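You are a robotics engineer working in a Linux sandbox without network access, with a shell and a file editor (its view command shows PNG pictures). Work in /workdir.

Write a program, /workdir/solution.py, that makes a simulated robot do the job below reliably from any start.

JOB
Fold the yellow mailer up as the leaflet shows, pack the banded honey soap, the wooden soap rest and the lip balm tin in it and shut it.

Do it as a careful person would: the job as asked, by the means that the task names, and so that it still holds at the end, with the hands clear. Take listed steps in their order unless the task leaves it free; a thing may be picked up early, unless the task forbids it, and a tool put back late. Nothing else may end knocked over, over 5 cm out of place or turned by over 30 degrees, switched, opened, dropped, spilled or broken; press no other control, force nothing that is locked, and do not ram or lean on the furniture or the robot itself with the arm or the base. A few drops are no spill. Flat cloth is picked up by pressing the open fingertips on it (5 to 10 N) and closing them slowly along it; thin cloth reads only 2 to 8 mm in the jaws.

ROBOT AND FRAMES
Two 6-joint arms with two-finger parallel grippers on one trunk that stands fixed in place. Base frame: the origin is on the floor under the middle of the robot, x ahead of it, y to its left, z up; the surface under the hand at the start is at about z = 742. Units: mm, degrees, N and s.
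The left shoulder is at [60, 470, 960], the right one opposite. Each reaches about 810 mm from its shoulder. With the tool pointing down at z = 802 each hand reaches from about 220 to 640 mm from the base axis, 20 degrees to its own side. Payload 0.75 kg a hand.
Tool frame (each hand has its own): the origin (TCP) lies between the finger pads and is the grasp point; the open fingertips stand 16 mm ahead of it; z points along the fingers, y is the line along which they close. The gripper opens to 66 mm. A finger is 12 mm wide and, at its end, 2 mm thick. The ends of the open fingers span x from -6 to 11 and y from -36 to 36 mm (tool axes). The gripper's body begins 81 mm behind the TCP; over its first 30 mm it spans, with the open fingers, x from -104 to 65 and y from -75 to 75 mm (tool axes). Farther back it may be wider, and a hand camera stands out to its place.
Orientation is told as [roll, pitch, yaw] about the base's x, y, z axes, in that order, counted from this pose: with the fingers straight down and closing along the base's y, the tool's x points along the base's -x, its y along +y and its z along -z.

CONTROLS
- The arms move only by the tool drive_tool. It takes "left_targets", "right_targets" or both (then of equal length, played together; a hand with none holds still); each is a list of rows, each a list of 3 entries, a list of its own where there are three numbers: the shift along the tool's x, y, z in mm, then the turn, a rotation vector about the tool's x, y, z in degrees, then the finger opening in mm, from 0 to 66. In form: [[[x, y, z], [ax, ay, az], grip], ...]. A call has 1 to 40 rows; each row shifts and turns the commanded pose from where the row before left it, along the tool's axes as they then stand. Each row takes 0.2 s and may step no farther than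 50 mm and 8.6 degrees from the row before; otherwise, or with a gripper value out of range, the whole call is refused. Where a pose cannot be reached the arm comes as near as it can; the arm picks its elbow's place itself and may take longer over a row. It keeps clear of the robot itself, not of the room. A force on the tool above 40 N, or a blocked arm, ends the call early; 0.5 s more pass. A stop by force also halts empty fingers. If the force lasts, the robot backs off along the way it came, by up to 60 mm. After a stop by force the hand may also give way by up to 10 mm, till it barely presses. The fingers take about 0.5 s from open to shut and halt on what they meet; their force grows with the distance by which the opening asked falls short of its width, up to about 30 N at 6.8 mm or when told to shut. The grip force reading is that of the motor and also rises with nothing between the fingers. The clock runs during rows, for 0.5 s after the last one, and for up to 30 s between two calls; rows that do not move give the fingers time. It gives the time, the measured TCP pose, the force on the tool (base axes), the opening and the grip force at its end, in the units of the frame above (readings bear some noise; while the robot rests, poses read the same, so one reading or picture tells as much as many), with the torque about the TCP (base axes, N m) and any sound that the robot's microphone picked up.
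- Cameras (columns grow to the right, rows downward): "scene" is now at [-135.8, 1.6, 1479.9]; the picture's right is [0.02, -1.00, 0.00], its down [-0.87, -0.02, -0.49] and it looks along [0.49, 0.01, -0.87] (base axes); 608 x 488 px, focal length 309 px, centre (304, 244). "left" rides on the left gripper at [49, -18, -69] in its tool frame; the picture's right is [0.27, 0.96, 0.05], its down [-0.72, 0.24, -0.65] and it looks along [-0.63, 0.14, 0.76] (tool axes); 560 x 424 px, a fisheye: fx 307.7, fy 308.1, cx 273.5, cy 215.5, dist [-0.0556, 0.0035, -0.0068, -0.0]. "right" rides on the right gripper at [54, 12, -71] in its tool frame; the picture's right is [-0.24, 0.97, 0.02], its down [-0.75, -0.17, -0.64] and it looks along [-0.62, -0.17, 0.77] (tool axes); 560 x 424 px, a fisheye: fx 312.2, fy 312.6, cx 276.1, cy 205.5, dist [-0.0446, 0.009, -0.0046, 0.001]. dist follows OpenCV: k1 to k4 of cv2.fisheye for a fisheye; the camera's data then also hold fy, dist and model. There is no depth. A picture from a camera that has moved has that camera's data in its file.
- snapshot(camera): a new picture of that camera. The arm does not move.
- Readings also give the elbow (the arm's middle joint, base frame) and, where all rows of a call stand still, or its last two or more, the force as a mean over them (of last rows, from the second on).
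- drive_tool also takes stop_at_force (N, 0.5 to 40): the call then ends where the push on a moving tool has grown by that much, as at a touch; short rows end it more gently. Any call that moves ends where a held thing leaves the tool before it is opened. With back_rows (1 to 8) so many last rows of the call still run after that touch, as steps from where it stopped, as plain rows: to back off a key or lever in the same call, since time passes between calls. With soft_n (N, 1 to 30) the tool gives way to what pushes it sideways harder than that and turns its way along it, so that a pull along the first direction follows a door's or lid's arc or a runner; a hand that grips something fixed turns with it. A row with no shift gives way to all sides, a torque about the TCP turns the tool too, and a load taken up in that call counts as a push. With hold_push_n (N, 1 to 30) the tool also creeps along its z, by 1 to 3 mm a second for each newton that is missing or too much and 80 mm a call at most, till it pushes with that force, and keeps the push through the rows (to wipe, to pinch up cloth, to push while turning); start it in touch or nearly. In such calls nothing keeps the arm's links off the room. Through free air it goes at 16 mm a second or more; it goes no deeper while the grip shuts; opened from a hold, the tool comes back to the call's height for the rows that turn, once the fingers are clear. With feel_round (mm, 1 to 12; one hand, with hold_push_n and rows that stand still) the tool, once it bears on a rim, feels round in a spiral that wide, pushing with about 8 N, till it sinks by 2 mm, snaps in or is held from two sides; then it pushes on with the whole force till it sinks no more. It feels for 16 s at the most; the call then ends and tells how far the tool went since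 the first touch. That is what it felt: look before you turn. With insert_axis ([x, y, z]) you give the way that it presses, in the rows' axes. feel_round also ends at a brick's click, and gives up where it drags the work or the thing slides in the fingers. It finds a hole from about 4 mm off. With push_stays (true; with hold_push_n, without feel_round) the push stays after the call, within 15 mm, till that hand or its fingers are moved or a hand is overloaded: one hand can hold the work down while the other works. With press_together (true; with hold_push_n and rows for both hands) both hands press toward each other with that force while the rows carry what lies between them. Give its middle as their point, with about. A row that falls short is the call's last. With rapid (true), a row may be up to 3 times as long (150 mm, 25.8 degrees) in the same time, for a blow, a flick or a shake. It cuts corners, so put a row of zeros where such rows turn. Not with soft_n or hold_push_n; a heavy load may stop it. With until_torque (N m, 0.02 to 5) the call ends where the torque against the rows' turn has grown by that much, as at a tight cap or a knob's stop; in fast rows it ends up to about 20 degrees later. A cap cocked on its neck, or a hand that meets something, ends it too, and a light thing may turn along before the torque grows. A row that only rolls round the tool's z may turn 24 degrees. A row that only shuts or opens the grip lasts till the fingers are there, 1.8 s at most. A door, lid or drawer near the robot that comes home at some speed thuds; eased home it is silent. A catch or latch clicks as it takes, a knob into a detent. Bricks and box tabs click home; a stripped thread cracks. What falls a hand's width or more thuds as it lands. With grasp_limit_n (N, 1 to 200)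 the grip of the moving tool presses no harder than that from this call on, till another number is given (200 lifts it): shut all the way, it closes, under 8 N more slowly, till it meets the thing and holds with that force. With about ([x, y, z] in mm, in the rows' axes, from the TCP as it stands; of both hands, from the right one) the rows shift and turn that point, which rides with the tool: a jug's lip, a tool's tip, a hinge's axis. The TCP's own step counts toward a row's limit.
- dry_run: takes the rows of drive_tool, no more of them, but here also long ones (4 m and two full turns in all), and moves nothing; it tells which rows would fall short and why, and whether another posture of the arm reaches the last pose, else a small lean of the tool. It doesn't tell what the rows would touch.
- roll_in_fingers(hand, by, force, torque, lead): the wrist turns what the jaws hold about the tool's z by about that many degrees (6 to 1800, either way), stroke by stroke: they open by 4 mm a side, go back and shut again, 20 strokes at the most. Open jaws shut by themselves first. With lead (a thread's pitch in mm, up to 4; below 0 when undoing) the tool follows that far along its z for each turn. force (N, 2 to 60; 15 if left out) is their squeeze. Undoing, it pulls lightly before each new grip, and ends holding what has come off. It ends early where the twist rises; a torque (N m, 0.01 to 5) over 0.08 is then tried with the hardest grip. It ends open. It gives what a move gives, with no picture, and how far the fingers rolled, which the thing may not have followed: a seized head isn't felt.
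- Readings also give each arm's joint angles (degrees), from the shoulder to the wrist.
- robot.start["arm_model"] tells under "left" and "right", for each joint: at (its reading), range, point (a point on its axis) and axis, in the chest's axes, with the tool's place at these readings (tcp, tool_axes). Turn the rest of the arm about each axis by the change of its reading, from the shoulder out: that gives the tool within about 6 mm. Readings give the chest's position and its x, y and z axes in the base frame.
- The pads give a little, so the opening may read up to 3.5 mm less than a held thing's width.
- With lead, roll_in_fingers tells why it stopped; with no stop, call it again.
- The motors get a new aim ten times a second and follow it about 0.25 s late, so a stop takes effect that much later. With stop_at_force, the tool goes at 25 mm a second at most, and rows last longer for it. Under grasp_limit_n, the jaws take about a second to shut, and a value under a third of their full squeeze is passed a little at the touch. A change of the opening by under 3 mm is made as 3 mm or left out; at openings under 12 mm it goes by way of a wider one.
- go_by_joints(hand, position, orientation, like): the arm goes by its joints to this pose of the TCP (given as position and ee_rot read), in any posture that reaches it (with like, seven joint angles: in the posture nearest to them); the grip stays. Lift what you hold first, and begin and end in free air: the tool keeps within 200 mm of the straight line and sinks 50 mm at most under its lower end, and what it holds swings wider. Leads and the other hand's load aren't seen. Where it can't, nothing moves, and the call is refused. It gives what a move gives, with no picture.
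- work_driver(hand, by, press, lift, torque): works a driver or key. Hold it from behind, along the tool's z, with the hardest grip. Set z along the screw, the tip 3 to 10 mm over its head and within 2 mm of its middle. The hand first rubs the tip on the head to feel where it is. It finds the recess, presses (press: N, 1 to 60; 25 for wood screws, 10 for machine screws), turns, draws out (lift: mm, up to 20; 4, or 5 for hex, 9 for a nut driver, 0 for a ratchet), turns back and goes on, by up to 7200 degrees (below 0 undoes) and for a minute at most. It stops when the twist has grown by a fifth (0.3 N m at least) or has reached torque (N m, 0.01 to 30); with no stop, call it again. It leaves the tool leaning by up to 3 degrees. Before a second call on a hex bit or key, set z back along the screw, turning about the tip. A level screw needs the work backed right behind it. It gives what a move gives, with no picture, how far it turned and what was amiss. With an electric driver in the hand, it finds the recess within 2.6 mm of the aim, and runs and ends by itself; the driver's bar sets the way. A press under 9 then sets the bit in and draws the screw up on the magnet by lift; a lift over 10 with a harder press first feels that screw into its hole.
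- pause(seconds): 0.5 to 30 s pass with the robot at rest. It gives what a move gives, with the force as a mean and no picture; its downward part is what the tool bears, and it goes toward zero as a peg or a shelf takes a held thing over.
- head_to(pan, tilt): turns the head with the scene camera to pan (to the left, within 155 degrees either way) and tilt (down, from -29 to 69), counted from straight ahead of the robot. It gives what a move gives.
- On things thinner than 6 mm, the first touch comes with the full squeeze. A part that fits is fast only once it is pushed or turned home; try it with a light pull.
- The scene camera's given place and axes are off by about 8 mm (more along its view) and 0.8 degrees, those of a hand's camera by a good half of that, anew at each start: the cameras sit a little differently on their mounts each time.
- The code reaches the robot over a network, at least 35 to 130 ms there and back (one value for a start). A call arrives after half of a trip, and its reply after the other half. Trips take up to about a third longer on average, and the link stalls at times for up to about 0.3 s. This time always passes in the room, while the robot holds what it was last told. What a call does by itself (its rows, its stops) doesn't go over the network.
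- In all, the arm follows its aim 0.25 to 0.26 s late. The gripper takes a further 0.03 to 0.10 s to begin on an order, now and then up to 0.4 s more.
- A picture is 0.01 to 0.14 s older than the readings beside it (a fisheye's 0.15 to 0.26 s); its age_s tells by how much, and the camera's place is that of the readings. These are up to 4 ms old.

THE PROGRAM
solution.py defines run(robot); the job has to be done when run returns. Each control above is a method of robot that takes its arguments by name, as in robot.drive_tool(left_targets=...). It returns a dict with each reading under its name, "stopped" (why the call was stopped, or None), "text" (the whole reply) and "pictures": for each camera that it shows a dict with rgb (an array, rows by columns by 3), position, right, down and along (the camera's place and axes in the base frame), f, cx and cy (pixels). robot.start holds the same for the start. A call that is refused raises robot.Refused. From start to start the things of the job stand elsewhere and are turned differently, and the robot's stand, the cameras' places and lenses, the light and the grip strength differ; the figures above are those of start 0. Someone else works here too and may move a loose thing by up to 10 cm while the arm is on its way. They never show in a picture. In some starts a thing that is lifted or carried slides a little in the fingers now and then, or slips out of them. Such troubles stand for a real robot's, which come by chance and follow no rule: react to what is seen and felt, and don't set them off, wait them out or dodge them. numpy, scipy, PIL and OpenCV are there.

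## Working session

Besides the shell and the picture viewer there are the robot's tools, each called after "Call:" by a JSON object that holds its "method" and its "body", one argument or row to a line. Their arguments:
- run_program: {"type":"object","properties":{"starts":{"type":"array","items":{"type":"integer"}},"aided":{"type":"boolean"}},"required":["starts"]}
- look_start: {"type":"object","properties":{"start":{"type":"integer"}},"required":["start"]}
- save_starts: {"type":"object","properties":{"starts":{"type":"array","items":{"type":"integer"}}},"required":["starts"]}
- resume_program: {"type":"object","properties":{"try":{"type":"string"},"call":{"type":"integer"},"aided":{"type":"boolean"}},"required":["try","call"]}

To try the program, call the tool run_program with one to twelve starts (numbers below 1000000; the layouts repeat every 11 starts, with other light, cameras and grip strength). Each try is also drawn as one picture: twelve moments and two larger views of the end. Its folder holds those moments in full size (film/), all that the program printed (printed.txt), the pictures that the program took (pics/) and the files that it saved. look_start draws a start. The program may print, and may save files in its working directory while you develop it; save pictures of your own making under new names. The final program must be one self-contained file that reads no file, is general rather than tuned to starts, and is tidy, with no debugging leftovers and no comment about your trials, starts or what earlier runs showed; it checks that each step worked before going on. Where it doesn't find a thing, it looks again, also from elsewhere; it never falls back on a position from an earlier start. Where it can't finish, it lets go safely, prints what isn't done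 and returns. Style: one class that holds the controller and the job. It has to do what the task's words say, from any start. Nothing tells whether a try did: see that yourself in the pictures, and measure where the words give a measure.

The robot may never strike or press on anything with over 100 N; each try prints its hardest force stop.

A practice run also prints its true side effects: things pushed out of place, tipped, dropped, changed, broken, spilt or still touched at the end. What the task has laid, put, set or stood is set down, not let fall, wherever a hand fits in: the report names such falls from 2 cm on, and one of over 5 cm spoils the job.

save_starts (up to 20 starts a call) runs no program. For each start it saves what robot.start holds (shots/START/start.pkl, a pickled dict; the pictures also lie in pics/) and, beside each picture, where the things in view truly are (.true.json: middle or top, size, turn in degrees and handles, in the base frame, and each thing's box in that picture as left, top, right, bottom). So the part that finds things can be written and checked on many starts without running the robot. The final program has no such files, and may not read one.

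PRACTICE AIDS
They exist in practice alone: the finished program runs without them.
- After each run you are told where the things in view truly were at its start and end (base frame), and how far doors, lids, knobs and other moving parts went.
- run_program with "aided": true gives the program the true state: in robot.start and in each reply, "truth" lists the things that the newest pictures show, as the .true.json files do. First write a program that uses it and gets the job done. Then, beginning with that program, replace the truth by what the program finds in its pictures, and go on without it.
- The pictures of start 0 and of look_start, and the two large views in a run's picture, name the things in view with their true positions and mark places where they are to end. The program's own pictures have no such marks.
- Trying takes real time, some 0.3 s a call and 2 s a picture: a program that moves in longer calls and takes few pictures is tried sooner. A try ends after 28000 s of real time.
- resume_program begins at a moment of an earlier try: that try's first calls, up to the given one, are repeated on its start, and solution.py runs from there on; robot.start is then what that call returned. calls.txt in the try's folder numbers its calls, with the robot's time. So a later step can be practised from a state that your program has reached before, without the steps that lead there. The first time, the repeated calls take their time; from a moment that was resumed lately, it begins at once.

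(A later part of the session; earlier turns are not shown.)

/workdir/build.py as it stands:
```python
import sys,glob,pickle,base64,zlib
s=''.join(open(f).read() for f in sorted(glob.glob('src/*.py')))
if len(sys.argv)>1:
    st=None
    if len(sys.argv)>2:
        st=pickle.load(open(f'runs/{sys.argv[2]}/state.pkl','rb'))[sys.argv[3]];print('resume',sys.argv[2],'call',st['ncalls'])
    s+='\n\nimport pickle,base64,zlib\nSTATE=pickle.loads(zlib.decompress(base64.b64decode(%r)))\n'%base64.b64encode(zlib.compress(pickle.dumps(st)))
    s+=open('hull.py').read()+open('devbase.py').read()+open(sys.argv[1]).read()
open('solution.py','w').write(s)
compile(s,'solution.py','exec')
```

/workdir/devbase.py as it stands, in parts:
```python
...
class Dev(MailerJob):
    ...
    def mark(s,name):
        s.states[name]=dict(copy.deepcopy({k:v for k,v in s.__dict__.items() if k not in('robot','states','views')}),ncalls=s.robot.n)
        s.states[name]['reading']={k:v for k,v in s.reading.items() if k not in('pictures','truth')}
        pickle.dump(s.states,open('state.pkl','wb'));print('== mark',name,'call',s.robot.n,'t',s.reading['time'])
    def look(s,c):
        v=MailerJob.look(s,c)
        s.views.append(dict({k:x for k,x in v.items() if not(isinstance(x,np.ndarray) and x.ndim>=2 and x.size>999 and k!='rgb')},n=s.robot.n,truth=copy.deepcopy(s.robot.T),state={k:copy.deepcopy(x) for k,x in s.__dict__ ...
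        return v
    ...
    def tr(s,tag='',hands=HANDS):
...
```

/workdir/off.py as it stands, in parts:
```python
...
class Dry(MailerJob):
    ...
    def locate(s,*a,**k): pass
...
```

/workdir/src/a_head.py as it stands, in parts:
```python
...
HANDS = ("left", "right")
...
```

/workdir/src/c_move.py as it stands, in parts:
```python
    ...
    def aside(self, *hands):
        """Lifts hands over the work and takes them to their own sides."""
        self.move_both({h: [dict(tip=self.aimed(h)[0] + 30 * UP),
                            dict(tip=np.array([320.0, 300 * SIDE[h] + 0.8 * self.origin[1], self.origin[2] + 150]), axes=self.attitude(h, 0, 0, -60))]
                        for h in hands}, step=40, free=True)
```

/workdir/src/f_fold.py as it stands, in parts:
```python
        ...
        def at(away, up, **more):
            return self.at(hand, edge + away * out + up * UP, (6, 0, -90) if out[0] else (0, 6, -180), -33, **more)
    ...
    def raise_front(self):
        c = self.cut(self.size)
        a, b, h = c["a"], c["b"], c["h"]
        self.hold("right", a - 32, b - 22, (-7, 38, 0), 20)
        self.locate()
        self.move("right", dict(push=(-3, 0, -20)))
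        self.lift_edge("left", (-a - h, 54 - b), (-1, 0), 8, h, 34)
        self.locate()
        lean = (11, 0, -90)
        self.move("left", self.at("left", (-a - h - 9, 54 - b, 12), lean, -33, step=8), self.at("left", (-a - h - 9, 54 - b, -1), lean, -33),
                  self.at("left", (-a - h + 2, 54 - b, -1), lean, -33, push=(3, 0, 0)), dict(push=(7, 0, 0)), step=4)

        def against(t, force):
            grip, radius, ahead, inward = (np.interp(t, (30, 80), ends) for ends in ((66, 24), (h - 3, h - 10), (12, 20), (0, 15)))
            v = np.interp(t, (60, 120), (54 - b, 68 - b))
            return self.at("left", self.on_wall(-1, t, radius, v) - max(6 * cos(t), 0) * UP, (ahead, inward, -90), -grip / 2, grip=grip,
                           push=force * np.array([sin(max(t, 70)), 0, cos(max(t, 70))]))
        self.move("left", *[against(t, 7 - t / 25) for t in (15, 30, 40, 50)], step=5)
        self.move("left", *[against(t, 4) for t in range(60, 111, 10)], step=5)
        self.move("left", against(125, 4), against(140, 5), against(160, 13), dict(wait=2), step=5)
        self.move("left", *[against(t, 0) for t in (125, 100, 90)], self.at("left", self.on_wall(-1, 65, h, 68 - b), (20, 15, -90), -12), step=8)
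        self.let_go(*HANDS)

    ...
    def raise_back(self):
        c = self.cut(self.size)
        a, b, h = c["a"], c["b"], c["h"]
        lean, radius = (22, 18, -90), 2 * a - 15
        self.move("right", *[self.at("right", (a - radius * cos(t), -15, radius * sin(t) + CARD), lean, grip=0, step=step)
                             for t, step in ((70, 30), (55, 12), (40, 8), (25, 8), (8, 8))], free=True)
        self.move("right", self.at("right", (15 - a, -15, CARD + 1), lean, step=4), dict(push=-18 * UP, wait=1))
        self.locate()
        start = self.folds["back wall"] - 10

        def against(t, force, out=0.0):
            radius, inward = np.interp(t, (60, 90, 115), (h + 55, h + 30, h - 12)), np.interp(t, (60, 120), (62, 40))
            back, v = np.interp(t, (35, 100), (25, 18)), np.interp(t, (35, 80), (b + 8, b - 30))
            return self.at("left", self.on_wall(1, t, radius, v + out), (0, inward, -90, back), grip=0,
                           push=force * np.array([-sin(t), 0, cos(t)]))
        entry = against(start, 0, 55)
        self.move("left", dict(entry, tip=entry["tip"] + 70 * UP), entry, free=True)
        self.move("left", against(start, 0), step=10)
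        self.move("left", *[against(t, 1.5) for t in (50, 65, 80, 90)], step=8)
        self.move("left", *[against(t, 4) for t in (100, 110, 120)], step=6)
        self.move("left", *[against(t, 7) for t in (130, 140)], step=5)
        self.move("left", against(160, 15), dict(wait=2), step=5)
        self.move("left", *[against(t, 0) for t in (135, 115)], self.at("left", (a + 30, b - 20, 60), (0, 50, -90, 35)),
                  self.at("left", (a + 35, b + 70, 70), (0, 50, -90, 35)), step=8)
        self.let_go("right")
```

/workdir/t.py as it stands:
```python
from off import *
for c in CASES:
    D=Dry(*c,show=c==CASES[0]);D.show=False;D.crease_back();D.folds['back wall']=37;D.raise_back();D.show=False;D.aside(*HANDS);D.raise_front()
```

Call:
{"method": "resume_program", "body": {
  "try": "022_start0",
  "call": 44,
  "aided": true
}}

```text
start 0: the program ran to its end; ended at 207 s after 35 calls; force stops 1, the hardest at 43 N; side effects: gift is still touched; gift front is still touched; gift back is still touched; gift right dust is still touched; gift right back ear is still touched; picture: runs/030_start0/film.png
truly, at the start (base frame, mm): yellow mailer middle [333.0, -40.0, 744.0], turned -99.0 degrees; banded honey soap middle [450.0, 317.0, 753.0], turned 56.0 degrees; yellow mailer inside top [337.0, -41.0, 745.0], turned -99.0 degrees; wooden soap rest middle [491.0, -316.0, 751.0], turned 89.0 degrees; lip balm tin middle [370.0, -297.0, 752.0], turned -73.0 degrees; yellow mailer left outer wall middle [355.0, 95.0, 744.0], turned to -0.0 degrees (shut 90.0, open 0.0); yellow mailer left wall top middle [360.0, 128.0, 744.0], turned to 0.0 degrees (shut 90.0, open 0.0); yellow mailer left front ear middle [268.0, 99.0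, 744.0], turned to -0.0 degrees (shut 90.0, open 0.0); yellow mailer left inner wall middle [365.0, 161.0, 744.0], turned to 0.0 degrees (shut 90.0, open 0.0); yellow mailer left back ear middle [438.0, 72.0, 744.0], turned to 0.0 degrees (shut 90.0, open 0.0); yellow mailer front wall middle [246.0, -26.0, 744.0], turned to 0.0 degrees (shut 90.0, open 0.0); yellow mailer back wall middle [419.0, -55.0, 744.0], turned to -0.0 degrees (shut 90.0, open 0.0); yellow mailer right inner wall middle [300.0, -242.0, 744.0], turned to 0.0 degrees (shut 90.0, open 0.0); yellow mailer right wall top middle [305.0, -209.0, 744.0], turned to 0.0 degrees (shut 90.0, open 0.0); yellow mailer right outer wall middle [311.0, -175.0, 744.0], turned to 0.0 degrees (shut 90.0, open 0.0); yellow mailer left lid wing middle [523.0, 47.0, 744.0], turned to 0.0 degrees (shut 90.0, open 0.0)
truly, at the end (base frame, mm): yellow mailer middle [378.0, 28.0, 750.0], turned -101.0 degrees; banded honey soap middle [450.0, 317.0, 753.0], turned 56.0 degrees; yellow mailer inside top [383.0, 27.0, 751.0], turned -101.0 degrees; wooden soap rest middle [491.0, -316.0, 751.0], turned 89.0 degrees; lip balm tin middle [370.0, -297.0, 752.0], turned -73.0 degrees; yellow mailer right back ear middle [431.0, -112.0, 763.0], turned to -4.5 degrees (shut 90.0, open 0.0); yellow mailer front wall middle [311.0, 41.0, 784.0], turned to 60.2 degrees (shut 90.0, open 0.0); yellow mailer right outer wall middle [352.0, -106.0, 751.0], turned to 1.5 degrees (shut 90.0, open 0.0); yellow mailer right front ear middle [286.0, -84.0, 783.0], turned to -1.4 degrees (shut 90.0, open 0.0); yellow mailer right wall top middle [346.0, -139.0, 752.0], turned to 0.1 degrees (shut 90.0, open 0.0); yellow mailer right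 lid wing middle [498.0, -115.0, 821.0], turned to 0.7 degrees (shut 90.0, open 0.0); yellow mailer back wall middle [455.0, 13.0, 766.0], turned to 52.3 degrees (shut 90.0, open 0.0); yellow mailer right inner wall middle [340.0, -172.0, 753.0], turned to -0.0 degrees (shut 90.0, open 0.0); yellow mailer lid middle [520.0, 1.0, 821.0], turned to -9.5 degrees (shut 90.0, open 0.0); yellow mailer left front ear middle [336.0, 166.0, 783.0], turned to -0.1 degrees (shut 90.0, open 0.0); yellow mailer left outer wall middle [404.0, 162.0, 751.0], turned to 1.5 degrees (shut 90.0, open 0.0)
truly, parts that move: yellow mailer left outer wall turns from 90 (shut) to 0 (open) degrees: -0 at the start, -0 to 2.3 on the way, 1.5 at the end; yellow mailer left wall top turns from 90 (shut) to 0 (open) degrees: 0 at the start, 0 to 0.1 on the way, 0 at the end; yellow mailer left front ear turns from 90 (shut) to 0 (open) degrees: -0 at the start, -0.1 to -0 on the way, -0.1 at the end; yellow mailer left inner wall turns from 90 (shut) to 0 (open) degrees: 0 at the start, 0 to 0 on the way, -0 at the end; yellow mailer left back ear turns from 90 (shut) to 0 (open) degrees: 0 at the start, -4.6 to 0 on the way, -1.2 at the end; yellow mailer front wall turns from 90 (shut) to 0 (open) degrees: 0 at the start, 0 to 60.2 on the way, 60.2 at the end; yellow mailer back wall turns from 90 (shut) to 0 (open) degrees: -0 at the start, -0 to 137 on the way, 52.3 at the end; yellow mailer right inner wall turns from 90 (shut) to 0 (open) degrees: 0 at the start, 0 to 0 on the way, -0 at the end
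```

```bash
cd /workdir && ./p
```

```text
## /workdir/runs/030_start0
46 hold: R[98 -78 5] m[2 2 1] F[-2 -3 24] g0 <fp-0/bw 1,fm-0/bw 1> 
48 lift_edge: L[-84 -23 2] m[0 2 0] F[-8 5 2] g66 <fp0/base 3,fm3/fw -1> 
49 lift_edge: L[-69 -24 76] m[-2 1 -2] F[-4 2 -1] g66 <> box[4 0 22] y0 t22 bw=22 fw=6
50 lift_edge: L[-99 -25 80] m[-1 0 -3] F[2 -4 -1] g66 <> box[-1 0 2] y0 t3 bw=2 fw=0
51 ease_back: L[-99 -25 6] m[0 -1 0] F[-1 3 0] g66 <> box[-1 0 2] y0 t3 
52 ease_back: L[97 29 171] m[5 5 1] F[-5 3 -1] g66 <rail90/tf -1,fp60/lid 2,fp78/tf -1> box[60 2 57] y-2 t91 bw=91 fw=4
53 ease_back: L[-69 -3 161] m[-1 1 -1] F[2 -4 1] g66 <> box[15 3 37] y-2 t40 bw=40 fw=1
56 aside: L[-82 293 153] m[-1 -3 3] F[2 0 -1] g66 <> R[99 -77 81] m[0 0 -4] F[1 0 -2] g0 <> box[16 4 37] y-2 t40 
== mark creased call 56 t 137.8
58 aise_back: R[-40 13 4] m[2 -2 0] F[-2 -2 24] g0 <fp-0/base -1,fm-0/base -0> box[1 4 0] y-2 t0 bw=37
60 aise_back: L[166 123 48] m[4 9 -4] F[-3 4 1] g0 <fm39/llw -1> bw=39 llw=2
61 aise_back: L[60 80 88] m[2 5 -5] F[4 -1 -1] g0 <fm9/lid 1,fm48/llw 0> bw=92 llw=10 lid=4
62 aise_back: L[39 80 45] m[6 4 0] F[3 2 6] g0 <rail90/llw -1,fp-0/bw 1,fm-0/bw -0,fm18/lbe 3> bw=119 llw=5 lid=-2
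63 aise_back: L[35 80 43] m[15 5 9] F[13 -3 8] g0 <rail90/llw -1,fp-0/bw 1,fm0/bw 0> bw=125 llw=12 lid=-12
64 aise_back: L[34 82 31] m[23 7 12] F[17 -1 24] g0 <rail90/llw -1,fp-0/bw 1,fm0/bw 0> bw=137 lbe=-5 llw=20 lid=-33
65 aise_back: L[90 177 64] m[-2 1 -6] F[4 -2 -2] g0 <> box[0 0 0] y1 t0 bw=68 lbe=-1 llw=6
68 aside: L[-84 295 153] m[3 1 3] F[2 -1 0] g0 <> R[-51 -302 153] m[-1 3 3] F[3 1 -1] g0 <> lid=-10
== mark back call 68 t 178.4
70 hold: R[32 -83 10] m[7 1 6] F[-1 -2 28] g0 <rail90/rlw 3,fp3/base -1,fp9/bw -1,fp48/rbe -1,fp6/row 3,fp66/rlw -1,fm6/base -1,fm6/bw -1,fm12/rbe -1,fm6/row -1> box[-14 21 12] y-7 t13 bw=60 rbe=-5 row=3
71 ise_front: R[59 -98 10] m[7 2 6] F[3 -3 32] g0 <fp3/base -1,fp9/bw -1,fp24/rbe -1,fp6/row 2,fp66/rlw -1,fm6/base -1,fm6/bw -0,fm21/rbe -1,fm9/row -1> box[1 0 13] y0 t13 
73 lift_edge: L[-83 -51 2] m[1 1 0] F[-11 2 6] g66 <fp-0/base 1,fm6/fw -1> box[-1 0 2] y0 t2 bw=49 row=1
74 lift_edge: L[-79 -52 34] m[-6 0 -3] F[-11 6 0] g66 <> box[1 0 13] y0 t13 bw=59 row=3
75 lift_edge: L[-96 -51 39] m[1 1 -4] F[2 -3 -1] g66 <> box[1 0 14] y0 t14 
76 ise_front: L[-80 -50 6] m[4 2 0] F[-8 2 3] g66 <fm9/fw -1> box[-1 0 5] y0 t5 bw=52
77 ise_front: L[-60 -48 48] m[11 3 2] F[0 -4 -2] g50 <> box[6 0 26] y0 t27 bw=73 row=6
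78 ise_front: L[-35 -48 58] m[-5 -8 4] F[-7 0 5] g24 <> box[11 1 33] y0 t35 bw=82 fw=15 low=2
 !! 79 drive_tool ['stopped in row 12 (left hand): the force on the tool passed its limit at 43 N (the readings are from after the stop); the commanded pose is now the measured one']
79 HINDERED raise_front: L[-36 -47 8] m[0 0 0] F[-3 3 6] g28 <fp-0/base 2,fm6/base -1,fm45/fw -1> R[60 -100 10] m[10 0 6] F[2 1 4] g0 <d405116/rlw -1,fp-0/base 2,fp12/bw -1,fp51/rbe -1,fm0/base 1,fm-0/bw -1,fm12/rbe -1> box[4 0 6] y-1 t6 bw=52 fw=60 row=2
 apart (60, 'rail', 'rail')
EXC Hindered('a hand was stopped on its way') [('move_both', 'try: MailerJob.move_both(s,st,step,free)'), ('move_both', 'self.send({hand: self.plan(hand, path, step) for h'), ('send', 'r=MailerJob.send(s,plans);s.last=list(plans)'), ('send', 'raise Hindered("a
. 
```

```bash
cd /workdir && python3 - <<'E'
s=open('src/f_fold.py').read()
s=s.replace("np.interp(t, (60, 120), (62, 40))","np.interp(t, (60, 120), (62, 20))").replace("np.interp(t, (35, 100), (25, 18)), np.interp(t, (35, 80), (b + 8, b - 30))","np.interp(t, (80, 120), (25, 38)), np.interp(t, (35, 80, 120), (b + 8, b - 30, b - 45))")
s=s.replace("b - 22, (-7, 38, 0), 20)","b - 22, (-3, 38, 25), 20)")
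s=s.replace('''self.at("left", (a + 30, b - 20, 60), (0, 50, -90, 35)),
                  self.at("left", (a + 35, b + 70, 70), (0, 50, -90, 35)), step=8)''','''self.at("left", (a + 25, b - 10, 45), (0, 55, -90, 30)),
                  self.at("left", (a + 45, b + 70, 60), (0, 55, -90, 25)), step=8)''')
open('src/f_fold.py','w').write(s)
E
cat > e2.py <<'E'

def experiment(J):
    J.raise_back();J.aside(*HANDS);J.look('scene');J.locate();J.tr('aside');J.mark('back')
    J.raise_front();J.aside(*HANDS);J.look('scene');J.locate();J.tr('end');J.mark('front')
E
python3 t.py | cut -c1-330; python3 build.py e2.py 030_start0 creased
```

```text
## 380 0 (212, 114, 61)
## 380 100 (186, 113, 54)
## 390 100 (210, 99, 58)
resume 030_start0 call 56
```

Call:
{"method": "resume_program", "body": {
  "try": "030_start0",
  "call": 56,
  "aided": true
}}

```text
start 0: the program ran to its end; ended at 153 s after 3 calls; force stops 1, the hardest at 40 N; side effects: gift is still touched; picture: runs/031_start0/film.png
truly, at the start (base frame, mm): yellow mailer middle [333.0, -40.0, 744.0], turned -99.0 degrees; banded honey soap middle [450.0, 317.0, 753.0], turned 56.0 degrees; yellow mailer inside top [337.0, -41.0, 745.0], turned -99.0 degrees; wooden soap rest middle [491.0, -316.0, 751.0], turned 89.0 degrees; lip balm tin middle [370.0, -297.0, 752.0], turned -73.0 degrees; yellow mailer left outer wall middle [355.0, 95.0, 744.0], turned to -0.0 degrees (shut 90.0, open 0.0); yellow mailer left wall top middle [360.0, 128.0, 744.0], turned to 0.0 degrees (shut 90.0, open 0.0); yellow mailer left front ear middle [268.0, 99.0, 744.0], turned to -0.0 degrees (shut 90.0, open 0.0); yellow mailer left inner wall middle [365.0, 161.0, 744.0], turned to 0.0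 degrees (shut 90.0, open 0.0); yellow mailer left back ear middle [438.0, 72.0, 744.0], turned to 0.0 degrees (shut 90.0, open 0.0); yellow mailer front wall middle [246.0, -26.0, 744.0], turned to 0.0 degrees (shut 90.0, open 0.0); yellow mailer back wall middle [419.0, -55.0, 744.0], turned to -0.0 degrees (shut 90.0, open 0.0); yellow mailer right inner wall middle [300.0, -242.0, 744.0], turned to 0.0 degrees (shut 90.0, open 0.0); yellow mailer right wall top middle [305.0, -209.0, 744.0], turned to 0.0 degrees (shut 90.0, open 0.0); yellow mailer right outer wall middle [311.0, -175.0, 744.0], turned to 0.0 degrees (shut 90.0, open 0.0); yellow mailer left lid wing middle [523.0, 47.0, 744.0], turned to 0.0 degrees (shut 90.0, open 0.0)
truly, at the end (base frame, mm): yellow mailer middle [387.0, 8.0, 744.0], turned -94.0 degrees; banded honey soap middle [450.0, 317.0, 753.0], turned 56.0 degrees; yellow mailer inside top [392.0, 8.0, 745.0], turned -94.0 degrees; wooden soap rest middle [491.0, -316.0, 751.0], turned 89.0 degrees; lip balm tin middle [370.0, -297.0, 752.0], turned -73.0 degrees; yellow mailer front wall middle [300.0, 14.0, 745.0], turned to 1.2 degrees (shut 90.0, open 0.0); yellow mailer left lid wing middle [546.0, 115.0, 814.0], turned to 0.0 degrees (shut 90.0, open 0.0); yellow mailer left back ear middle [476.0, 130.0, 761.0], turned to 0.0 degrees (shut 90.0, open 0.0); yellow mailer left front ear middle [310.0, 141.0, 744.0], turned to -0.0 degrees (shut 90.0, open 0.0); yellow mailer back wall middle [469.0, 2.0, 762.0], turned to 36.7 degrees (shut 90.0, open 0.0); yellow mailer right front ear middle [293.0, -114.0, 744.0], turned to -0.0 degrees (shut 90.0, open 0.0); yellow mailer left outer wall middle [396.0, 144.0, 744.0],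 turned to 0.1 degrees (shut 90.0, open 0.0); yellow mailer right outer wall middle [378.0, -129.0, 744.0], turned to 0.5 degrees (shut 90.0, open 0.0); yellow mailer left wall top middle [399.0, 178.0, 744.0], turned to 0.1 degrees (shut 90.0, open 0.0); yellow mailer lid middle [537.0, -2.0, 814.0], turned to 0.4 degrees (shut 90.0, open 0.0); yellow mailer left inner wall middle [401.0, 211.0, 744.0], turned to -0.0 degrees (shut 90.0, open 0.0)
truly, parts that move: yellow mailer left outer wall turns from 90 (shut) to 0 (open) degrees: -0 at the start, -0 to 0.2 on the way, 0.1 at the end; yellow mailer left wall top turns from 90 (shut) to 0 (open) degrees: 0 at the start, 0 to 0.1 on the way, 0.1 at the end; yellow mailer left front ear turns from 90 (shut) to 0 (open) degrees: -0 at the start, -0 to -0 on the way, -0 at the end; yellow mailer left inner wall turns from 90 (shut) to 0 (open) degrees: 0 at the start, 0 to 0 on the way, -0 at the end; yellow mailer left back ear turns from 90 (shut) to 0 (open) degrees: 0 at the start, 0 to 0 on the way, 0 at the end; yellow mailer front wall turns from 90 (shut) to 0 (open) degrees: 0 at the start, 0 to 5.8 on the way, 1.2 at the end; yellow mailer back wall turns from 90 (shut) to 0 (open) degrees: -0 at the start, -0 to 91 on the way, 36.7 at the end; yellow mailer right inner wall turns from 90 (shut) to 0 (open) degrees: 0 at the start, 0 to 0 on the way, -0 at the end
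```

```bash
cd /workdir && ./p
```

```text
## /workdir/runs/031_start0
58 aise_back: R[-40 12 4] m[2 -3 0] F[-2 -5 28] g0 <fp0/base -1,fm0/base -0> box[1 4 0] y-2 t0 bw=37
 !! 59 drive_tool ['stopped in row 26 (left hand): the force on the tool passed its limit at 40 N (the readings are from after the stop); the commanded pose is now the measured one']
59 HINDERED raise_back: L[160 164 60] m[0 0 0] F[1 -1 -1] g0 <> R[-42 7 4] m[1 -2 0] F[-3 -3 8] g0 <fp-0/base -1,fm-0/base -0> 
 apart (235, 'fm', 'rail')
EXC Hindered('a hand was stopped on its way') [('move_both', 'try: MailerJob.move_both(s,st,step,free)'), ('move_both', 'self.send({hand: self.plan(hand, path, step) for h'), ('send', 'r=MailerJob.send(s,plans);s.last=list(plans)'), ('send', 'raise Hindered("a
. 
```

```bash
cd /workdir && ls && wc -l src/*.py *.py
```

```text
build.py
dev.py
devbase.py
e1.py
e2.py
e3.py
e4.py
e5.py
e6.py
hull.py
mont.py
off.py
p
pics
runs
shots
solution.py
src
start0
t.py
view
    94 src/a_head.py
    38 src/b_kin.py
   165 src/c_move.py
    52 src/cc_box.py
   221 src/d_see.py
   131 src/f_fold.py
    10 build.py
   101 dev.py
    85 devbase.py
    11 e1.py
     4 e2.py
    20 e3.py
    20 e4.py
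    17 e5.py
    38 e6.py
    37 hull.py
    19 mont.py
    46 off.py
   831 solution.py
     3 t.py
  1943 total
```

```bash
cd /workdir && cat src/a_head.py src/b_kin.py src/c_move.py src/cc_box.py
```

```text
"""Folds a roll-end mailer from its flat blank, packs three things in it and shuts it."""
import re

import cv2
import numpy as np
from scipy.ndimage import map_coordinates
from scipy.optimize import least_squares

HANDS = ("left", "right")
SIDE = {"left": 1.0, "right": -1.0}
OTHER = {"left": "right", "right": "left"}
TOOL_DOWN = np.diag([-1.0, 1.0, -1.0])
UP = np.array([0.0, 0.0, 1.0])

# The arm, in mm: shoulder, upper arm, forearm, wrist to TCP, and the fingertips in the tool frame.
SHOULDER = np.array([60.0, 470.0, 960.0])
UPPER_ARM = np.array([59.55, 0.0, 300.0])
FOREARM = 300.0
HAND = 199.7
TIP = np.array([2.5, 0.0, 16.0])
JOINT_LOW = np.array([-175.0, -104.0, 2.0, -175.0, -105.0, -175.0])
JOINT_HIGH = np.array([175.0, 71.0, 178.0, 175.0, 126.0, 175.0])

JOINT_SLACK = np.array([0.08, 0.78, 0.42, 0.3, 0.3, 0.25])  # degrees that friction holds each joint back
JOINT_SPRING = np.array([1.1, 4.0, 3.7, 1.3, 1.8, 0.2])  # N m per degree

CARD = 3.0
CREASES = ("front wall", "back wall", "lid", "tuck flap") + tuple(
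    f"{side} {part}" for side in HANDS
    for part in ("front ear", "back ear", "outer wall", "wall top", "inner wall", "lid wing"))


def cos(degrees):
    return np.cos(np.radians(degrees))


def sin(degrees):
    return np.sin(np.radians(degrees))


def turn(axis, degrees):
    """Rotation matrix about the x (0), y (1) or z (2) axis."""
    c, s = cos(degrees), sin(degrees)
    i, j = (axis + 1) % 3, (axis + 2) % 3
    m = np.eye(3)
    m[i, i], m[i, j], m[j, i], m[j, j] = c, -s, s, c
    return m


def from_rotvec(degrees):
    return cv2.Rodrigues(np.radians(np.asarray(degrees, float)))[0]


def to_rotvec(matrix):
    axis = np.array([matrix[2, 1] - matrix[1, 2], matrix[0, 2] - matrix[2, 0], matrix[1, 0] - matrix[0, 1]]) / 2
    sine, cosine = np.linalg.norm(axis), (np.trace(matrix) - 1) / 2
    if cosine < -0.99:
        return np.degrees(cv2.Rodrigues(np.ascontiguousarray(matrix))[0].ravel())
    return np.degrees(axis * (np.arctan2(sine, cosine) / sine if sine > 1e-12 else 1.0))


def unit(v):
    v = np.asarray(v, float)
    return v / (np.linalg.norm(v, axis=-1, keepdims=True) + 1e-12)


class Unfinished(Exception):
    """A step of the job could not be done."""


class Hindered(Unfinished):
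    """A move was cut short; the step may be tried again."""


class MailerJob:
    """The controller of the two arms and the job that they do."""

    def __init__(self, robot):
        self.robot = robot
        self.reading = robot.start
        self.zero = {h: np.zeros(6) for h in HANDS}
        self.mount = {c: np.zeros(6) for c in HANDS + ("scene",)}
        self.command = {h: self.read_joints(h) for h in HANDS}
        self.aim = {h: self.read_joints(h) for h in HANDS}
        self.sag = {h: np.array([0.0, -0.6, 0.2, 0.0, 0.0, 0.0]) for h in HANDS}
        self.drag = {h: np.zeros(6) for h in HANDS}
        self.push = {h: np.zeros(3) for h in HANDS}
        self.grip = {h: 66.0 for h in HANDS}
        self.origin = np.array([350.0, 0.0, 742.0])
        self.yaw = 0.0
        self.size = np.array([200.0, 108.0, 57.0])
        self.folds = dict.fromkeys(CREASES, 0.0)
        self.touches = []

    # ------------------------------------------------------------------ kinematics

    @staticmethod
    def forward(hand, q):
        """TCP position and tool axes at these joint angles."""
        upper = turn(2, q[0]) @ turn(1, q[1])
        fore = upper @ turn(1, q[2])
        axes = fore @ turn(2, q[3]) @ turn(1, q[4]) @ turn(2, q[5])
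        return SHOULDER * [1, SIDE[hand], 1] + upper @ UPPER_ARM + fore[:, 2] * FOREARM + axes[:, 2] * HAND, axes

    @staticmethod
    def inverse(hand, position, axes, near):
        """Joint angles of a TCP pose, elbow up and the wrist nearest to the posture given."""
        w = position - axes[:, 2] * HAND - SHOULDER * [1, SIDE[hand], 1]
        upper, span = np.linalg.norm(UPPER_ARM), np.linalg.norm(w)
        crank = np.arctan2(UPPER_ARM[0], UPPER_ARM[2])
        bend = np.arccos(np.clip((span ** 2 - upper ** 2 - FOREARM ** 2) / (2 * upper * FOREARM), -1, 1))
        lean = np.arctan2(np.hypot(w[0], w[1]), w[2]) - np.arctan2(FOREARM * np.sin(bend), upper + FOREARM * np.cos(bend))
        arm = np.degrees([np.arctan2(w[1], w[0]), lean - crank, bend + crank])
        m = (turn(2, arm[0]) @ turn(1, arm[1] + arm[2])).T @ axes
        wrist = np.degrees([np.arctan2(m[1, 2], m[0, 2]), np.arccos(np.clip(m[2, 2], -1, 1)), np.arctan2(m[2, 1], -m[2, 0])])
        flipped = (wrist * [1, -1, 1] + [360, 180, 360]) % 360 - 180
        return np.r_[arm, min((wrist, flipped), key=lambda c: np.abs(c - near[3:]).sum())]

    def read_pose(self, hand):
        roll, pitch, yaw = self.reading[hand + "_ee_rot"]
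        return np.array(self.reading[hand + "_position"]), turn(2, yaw) @ turn(1, pitch) @ turn(0, roll) @ TOOL_DOWN

    def read_joints(self, hand):
        """The motors' joint angles, with the same sense of turning for both arms."""
        told = np.delete(self.reading[hand + "_joint angles"], 2) * np.where([1, 0, 0, 1, 0, 1], -SIDE[hand], 1)
        return self.inverse(hand, *self.read_pose(hand), told)

    def tip(self, hand):
        """Where the middle of the fingertips truly is, and the true tool axes."""
        position, axes = self.forward(hand, self.read_joints(hand) + self.zero[hand])
        return position + axes @ TIP, axes

    def lowest(self, hand, q):
        """True height of the lowest corner of the shut fingertips at these motor angles."""
        position, axes = self.forward(hand, q + self.zero[hand])
        return (position + axes @ TIP)[2] - np.abs(axes[2, :2]) @ [5.0, 1.5]

    def jacobian(self, hand, q):
        """Motion of the fingertips in mm per radian of each joint."""
        def tips(angles):
            position, axes = self.forward(hand, angles)
            return position + axes @ TIP
        return np.degrees([(tips(q + step) - tips(q)) / 0.01 for step in 0.01 * np.eye(6)]).T

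    def joints_for(self, hand, tip, axes, near=None):
        """Motor angles that truly bring the fingertips to this pose."""
        near = np.array([0, 0, 0, 0, 60.0, 0]) if near is None else near
        return self.inverse(hand, tip - axes @ TIP, axes, near) - self.zero[hand]

    def aimed(self, hand):
        position, axes = self.forward(hand, self.aim[hand] + self.zero[hand])
        return position + axes @ TIP, axes

    def stretch(self, hand, tip, axes):
        """Distance from the shoulder to the wrist at this pose."""
        return np.linalg.norm(tip - axes @ TIP - axes[:, 2] * HAND - SHOULDER * [1, SIDE[hand], 1])

    # ------------------------------------------------------------------ motion

    def send(self, plans):
        """Plays motor angles and openings, row by row."""
        plans = {hand: self.short_rows(hand, plan) for hand, plan in plans.items()}
        first, count = 0, max(len(plan) for plan in plans.values())
        while first < count:
            targets = {}
            for hand, plan in plans.items():
                position, axes = self.forward(hand, self.command[hand])
                rows = []
                for k in range(first, min(first + 40, count)):
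                    self.command[hand], self.grip[hand] = plan[min(k, len(plan) - 1)]
                    to, to_axes = self.forward(hand, self.command[hand])
                    rows.append([(axes.T @ (to - position)).tolist(), to_rotvec(axes.T @ to_axes).tolist(), float(self.grip[hand])])
                    position, axes = to, to_axes
                targets[hand + "_targets"] = rows
            self.reading = self.robot.drive_tool(**targets)
            first += 40
            if self.reading["stopped"] or "out of reach" in self.reading["text"]:
                self.command.update({hand: self.read_joints(hand) for hand in plans})
                harmless = re.search(r"row (\d+).*held thing left", self.reading["text"])
                if not harmless:
                    for hand in plans:
                        self.aim[hand], self.push[hand] = self.command[hand], np.zeros(3)
                    raise Hindered("a hand was stopped on its way")
                first += int(harmless.group(1)) - 41
                return self.send({hand: plan[min(first, len(plan) - 1):] for hand, plan in plans.items()})

    def short_rows(self, hand, plan):
        """The plan, with rows put in where one would step too far."""
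        rows, last = [], self.command[hand]
        for q, grip in plan:
            (position, axes), (to, to_axes) = self.forward(hand, last), self.forward(hand, q)
            parts = int(max(np.linalg.norm(to - position) / 44, np.linalg.norm(to_rotvec(axes.T @ to_axes)) / 7)) + 1
            rows += [(last + (q - last) * (k + 1) / parts, grip) for k in range(parts)]
            last = q
        return rows

    def within_reach(self, hand, tip, axes):
        """These tool axes, with the wrist leant toward the arm as far as the arm's length calls for."""
        away = unit(tip - SHOULDER * [1, SIDE[hand], 1] - 250 * UP)
        while axes[:, 2] @ away < 0.99 and (self.stretch(hand, tip, axes) > 588 or self.joints_for(hand, tip, axes)[1] > 66):
            axes = from_rotvec(0.4 * unit(np.cross(axes[:, 2], away))) @ axes
        return axes

    def motor_aim(self, hand):
        """What to ask of the motors so that the soft joints come to the aim and push as wanted."""
        q = self.aim[hand] + self.sag[hand] + JOINT_SLACK * self.drag[hand]
        if self.push[hand].any():
            q = q + self.jacobian(hand, self.aim[hand]).T @ self.push[hand] / 1000 / JOINT_SPRING
        return np.clip(q, JOINT_LOW, JOINT_HIGH)

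    def plan(self, hand, stations, step):
        """Rows through the stations: dicts with any of tip, axes, grip, push, step and wait."""
        rows, grip = [], self.grip[hand]
        for station in stations:
            start, (tip, axes), push = self.aim[hand], self.aimed(hand), self.push[hand]
            to = station.get("tip", tip)
            to_axes = self.within_reach(hand, to, station.get("axes", axes))
            to_push = np.asarray(station.get("push", np.zeros(3) if "tip" in station else push), float)
            grip = station.get("grip", grip)
            swing = to_rotvec(axes.T @ to_axes)
            end = self.joints_for(hand, to, to_axes, station.get("near"))
            wide = np.linalg.norm(swing) > 40 or np.abs(end - start)[3:].max() > 60
            turning = np.abs(end - start)[3:].sum() * 0.7 + np.abs(end - start)[:3].max() * 0.5 if wide else 0
            turning = max(turning, np.linalg.norm(swing))
            count = int(max(1, np.ceil(np.linalg.norm(to - tip) / station.get("step", step)), np.ceil(turning / 6)))
            for share in np.arange(1, count + 1) / count:
                if wide:
                    near = start + share * (end - start)
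                    now = self.forward(hand, near + self.zero[hand])[1]
                else:
                    near, now = self.aim[hand], axes @ from_rotvec(share * swing)
                point = tip + share * (to - tip)
                q = self.joints_for(hand, point, self.within_reach(hand, point, now), near)
                self.drag[hand] = np.clip(self.drag[hand] + (q - self.aim[hand]) / 0.12, -1, 1)
                self.aim[hand], self.push[hand] = q, push + share * (to_push - push)
                rows.append((self.motor_aim(hand), grip))
            rows += [rows[-1]] * station.get("wait", 0)
        return rows

    def move_both(self, stations, step=30.0, free=False):
        """Takes each hand through its stations. After a move in free air the joints' sag is learnt."""
        self.send({hand: self.plan(hand, path, step) for hand, path in stations.items()})
        if free:
            for hand in stations:
                self.sag[hand] = self.sag[hand] + 0.6 * np.clip(self.aim[hand] - self.read_joints(hand), -0.8, 0.8)

    def move(self, hand, *stations, step=30.0, free=False):
        self.move_both({hand: stations}, step, free)

    def miss(self, hand):
        return self.tip(hand)[0] - self.aimed(hand)[0]

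    def settle(self, hand, within=1.5):
        """Corrects the hand in free air until it is where it was sent."""
        for _ in range(3):
            if np.linalg.norm(self.miss(hand)) < within:
                break
            error = self.aim[hand] - self.read_joints(hand)
            self.drag[hand] = np.where(np.abs(error) > 0.07, np.sign(error), self.drag[hand] * 0.5)
            self.send({hand: [(self.motor_aim(hand), self.grip[hand])]})
            self.sag[hand] = self.sag[hand] + 0.6 * np.clip(self.aim[hand] - self.read_joints(hand), -0.8, 0.8)

    @staticmethod
    def attitude(hand, ahead, inward, spin, back=0.0):
        """Tool axes: turned by spin about the vertical, the tips swung ahead and inward, then all tilted back.

        The angles are those of the left hand; the right hand gets their mirror image."""
        side = SIDE[hand]
        return turn(1, back) @ from_rotvec([-inward * side, -ahead, 0]) @ turn(2, spin * side) @ TOOL_DOWN

    def in_room(self, point):
        """From the mailer's frame (to its back, to its left, up; from the table under its middle) to the base frame."""
        return self.origin + np.asarray(point, float) @ turn(2, self.yaw).T

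    def in_mailer(self, point):
        return (point - self.origin) @ turn(2, self.yaw)

    def at(self, hand, point, attitude, jaw=0.0, push=(0, 0, 0), **more):
        """A station in the mailer's frame, mirrored for the right hand.

        jaw picks the point between the fingertips that is meant, in mm along their line of closing."""
        mirror = np.array([1, SIDE[hand], 1])
        axes = turn(2, self.yaw) @ self.attitude(hand, *attitude)
        point = self.in_room(mirror * point)
        axes = self.within_reach(hand, point - axes[:, 1] * jaw * SIDE[hand], axes)
        tip = point - axes[:, 1] * jaw * SIDE[hand]
        return dict(tip=tip, axes=axes, push=turn(2, self.yaw) @ (mirror * push), **more)

    def parked(self, hand):
        return dict(tip=np.array([290.0, 370.0 * SIDE[hand], 1030.0]), axes=self.attitude(hand, 0, 0, -45))

    def aside(self, *hands):
        """Lifts hands over the work and takes them to their own sides."""
        self.move_both({h: [dict(tip=self.aimed(h)[0] + 30 * UP),
                            dict(tip=np.array([320.0, 300 * SIDE[h] + 0.8 * self.origin[1], self.origin[2] + 150]), axes=self.attitude(h, 0, 0, -60))]
                        for h in hands}, step=40, free=True)

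    # ------------------------------------------------------------------ the mailer's shape

    @staticmethod
    def cut(size):
        """The measures of the blank that follow from the mailer's length, width and height."""
        length, width, height = size
        return dict(a=width / 2, b=length / 2, h=height, ear=0.44 * width + 2, lid=width - 4, lid_b=length / 2 - 12.4,
                    wing=0.86 * height, tuck=0.9 * height, tuck_b=length / 2 - 16, top=7.0, inner=height - 2.7)

    def pattern(self):
        """Each panel of the flat blank: its parent, a point of its crease, the way out from there, its corners."""
        c = self.cut(self.size)
        a, b, h, ear, lid, lid_b, wing, tuck_b = (c[k] for k in ("a", "b", "h", "ear", "lid", "lid_b", "wing", "tuck_b"))
        wall, top = a + h, b + h + c["top"]
        end = wall + lid + c["tuck"]

        def whole(half, mirror):
            return np.vstack([half, np.array(half[::-1]) * mirror])
        panels = {
            "base": (None, (0, 0), (1, 0), whole([(-a, b), (a, b)], (1, -1))),
            "front wall": ("base", (-a, 0), (-1, 0), whole([(-wall, b - 3), (-a, b - 3)], (1, -1))),
            "back wall": ("base", (a, 0), (1, 0), whole([(a, b - 3), (wall, b - 3)], (1, -1))),
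            "lid": ("back wall", (wall, 0), (1, 0), whole([(wall, lid_b), (wall + lid, lid_b)], (1, -1))),
            "tuck flap": ("lid", (wall + lid, 0), (1, 0), whole(
                [(wall + lid, tuck_b), (end - 20, tuck_b), (end - 6, tuck_b - 6), (end, tuck_b - 20)], (1, -1)))}
        back_ear = np.array([(a + 2.5, 0), (a + 2.5, ear - 4), (a + 6, ear), (a + 0.68 * h, ear),
                             (wall - 3.5, ear / 2), (wall - 1.7, 0)]) + (0, b - 3)
        sided = {
            "front ear": ("front wall", b - 3, back_ear * (-1, 1)),
            "back ear": ("back wall", b - 3, back_ear),
            "outer wall": ("base", b, whole([(a + 1.4, b), (a + 1.4, b + h)], (-1, 1))),
            "wall top": ("{} outer wall", b + h, whole([(a - 2.5, b + h), (a - 2.5, top)], (-1, 1))),
            "inner wall": ("{} wall top", top, whole([(a - 2.5, top), (a - 5.3, top + c["inner"])], (-1, 1))),
            "lid wing": ("lid", lid_b, np.array([(2, 0), (7, 0.36 * wing), (0.17 * lid, 0.6 * wing), (0.45 * lid, wing),
                                                 (0.79 * lid, wing), (lid - 6.4, 0)]) + (wall, lid_b))}
        for side, sign in SIDE.items():
            for part, (parent, crease, corners) in sided.items():
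                panels[f"{side} {part}"] = parent.format(side), (0, sign * crease), (0, sign), corners * (1, sign)
        return panels

    def panels(self, folds=None):
        """The corners of each panel's middle plane and its inward normal, in the mailer's frame, as it is folded."""
        folds = {**self.folds, **(folds or {})}
        frames, shape = {None: (np.eye(3), UP * CARD / 2)}, {}
        for name, (parent, point, out, corners) in self.pattern().items():
            axes, shift = frames[parent]
            swing = turn(1, -out[0] * folds.get(name, 0)) if out[0] else turn(0, out[1] * folds[name])
            point = np.array([*point, 0.0])
            frames[name] = axes, shift = axes @ swing, shift + axes @ (point - swing @ point)
            shape[name] = corners @ axes[:, :2].T + shift, axes[:, 2]
        return shape
```

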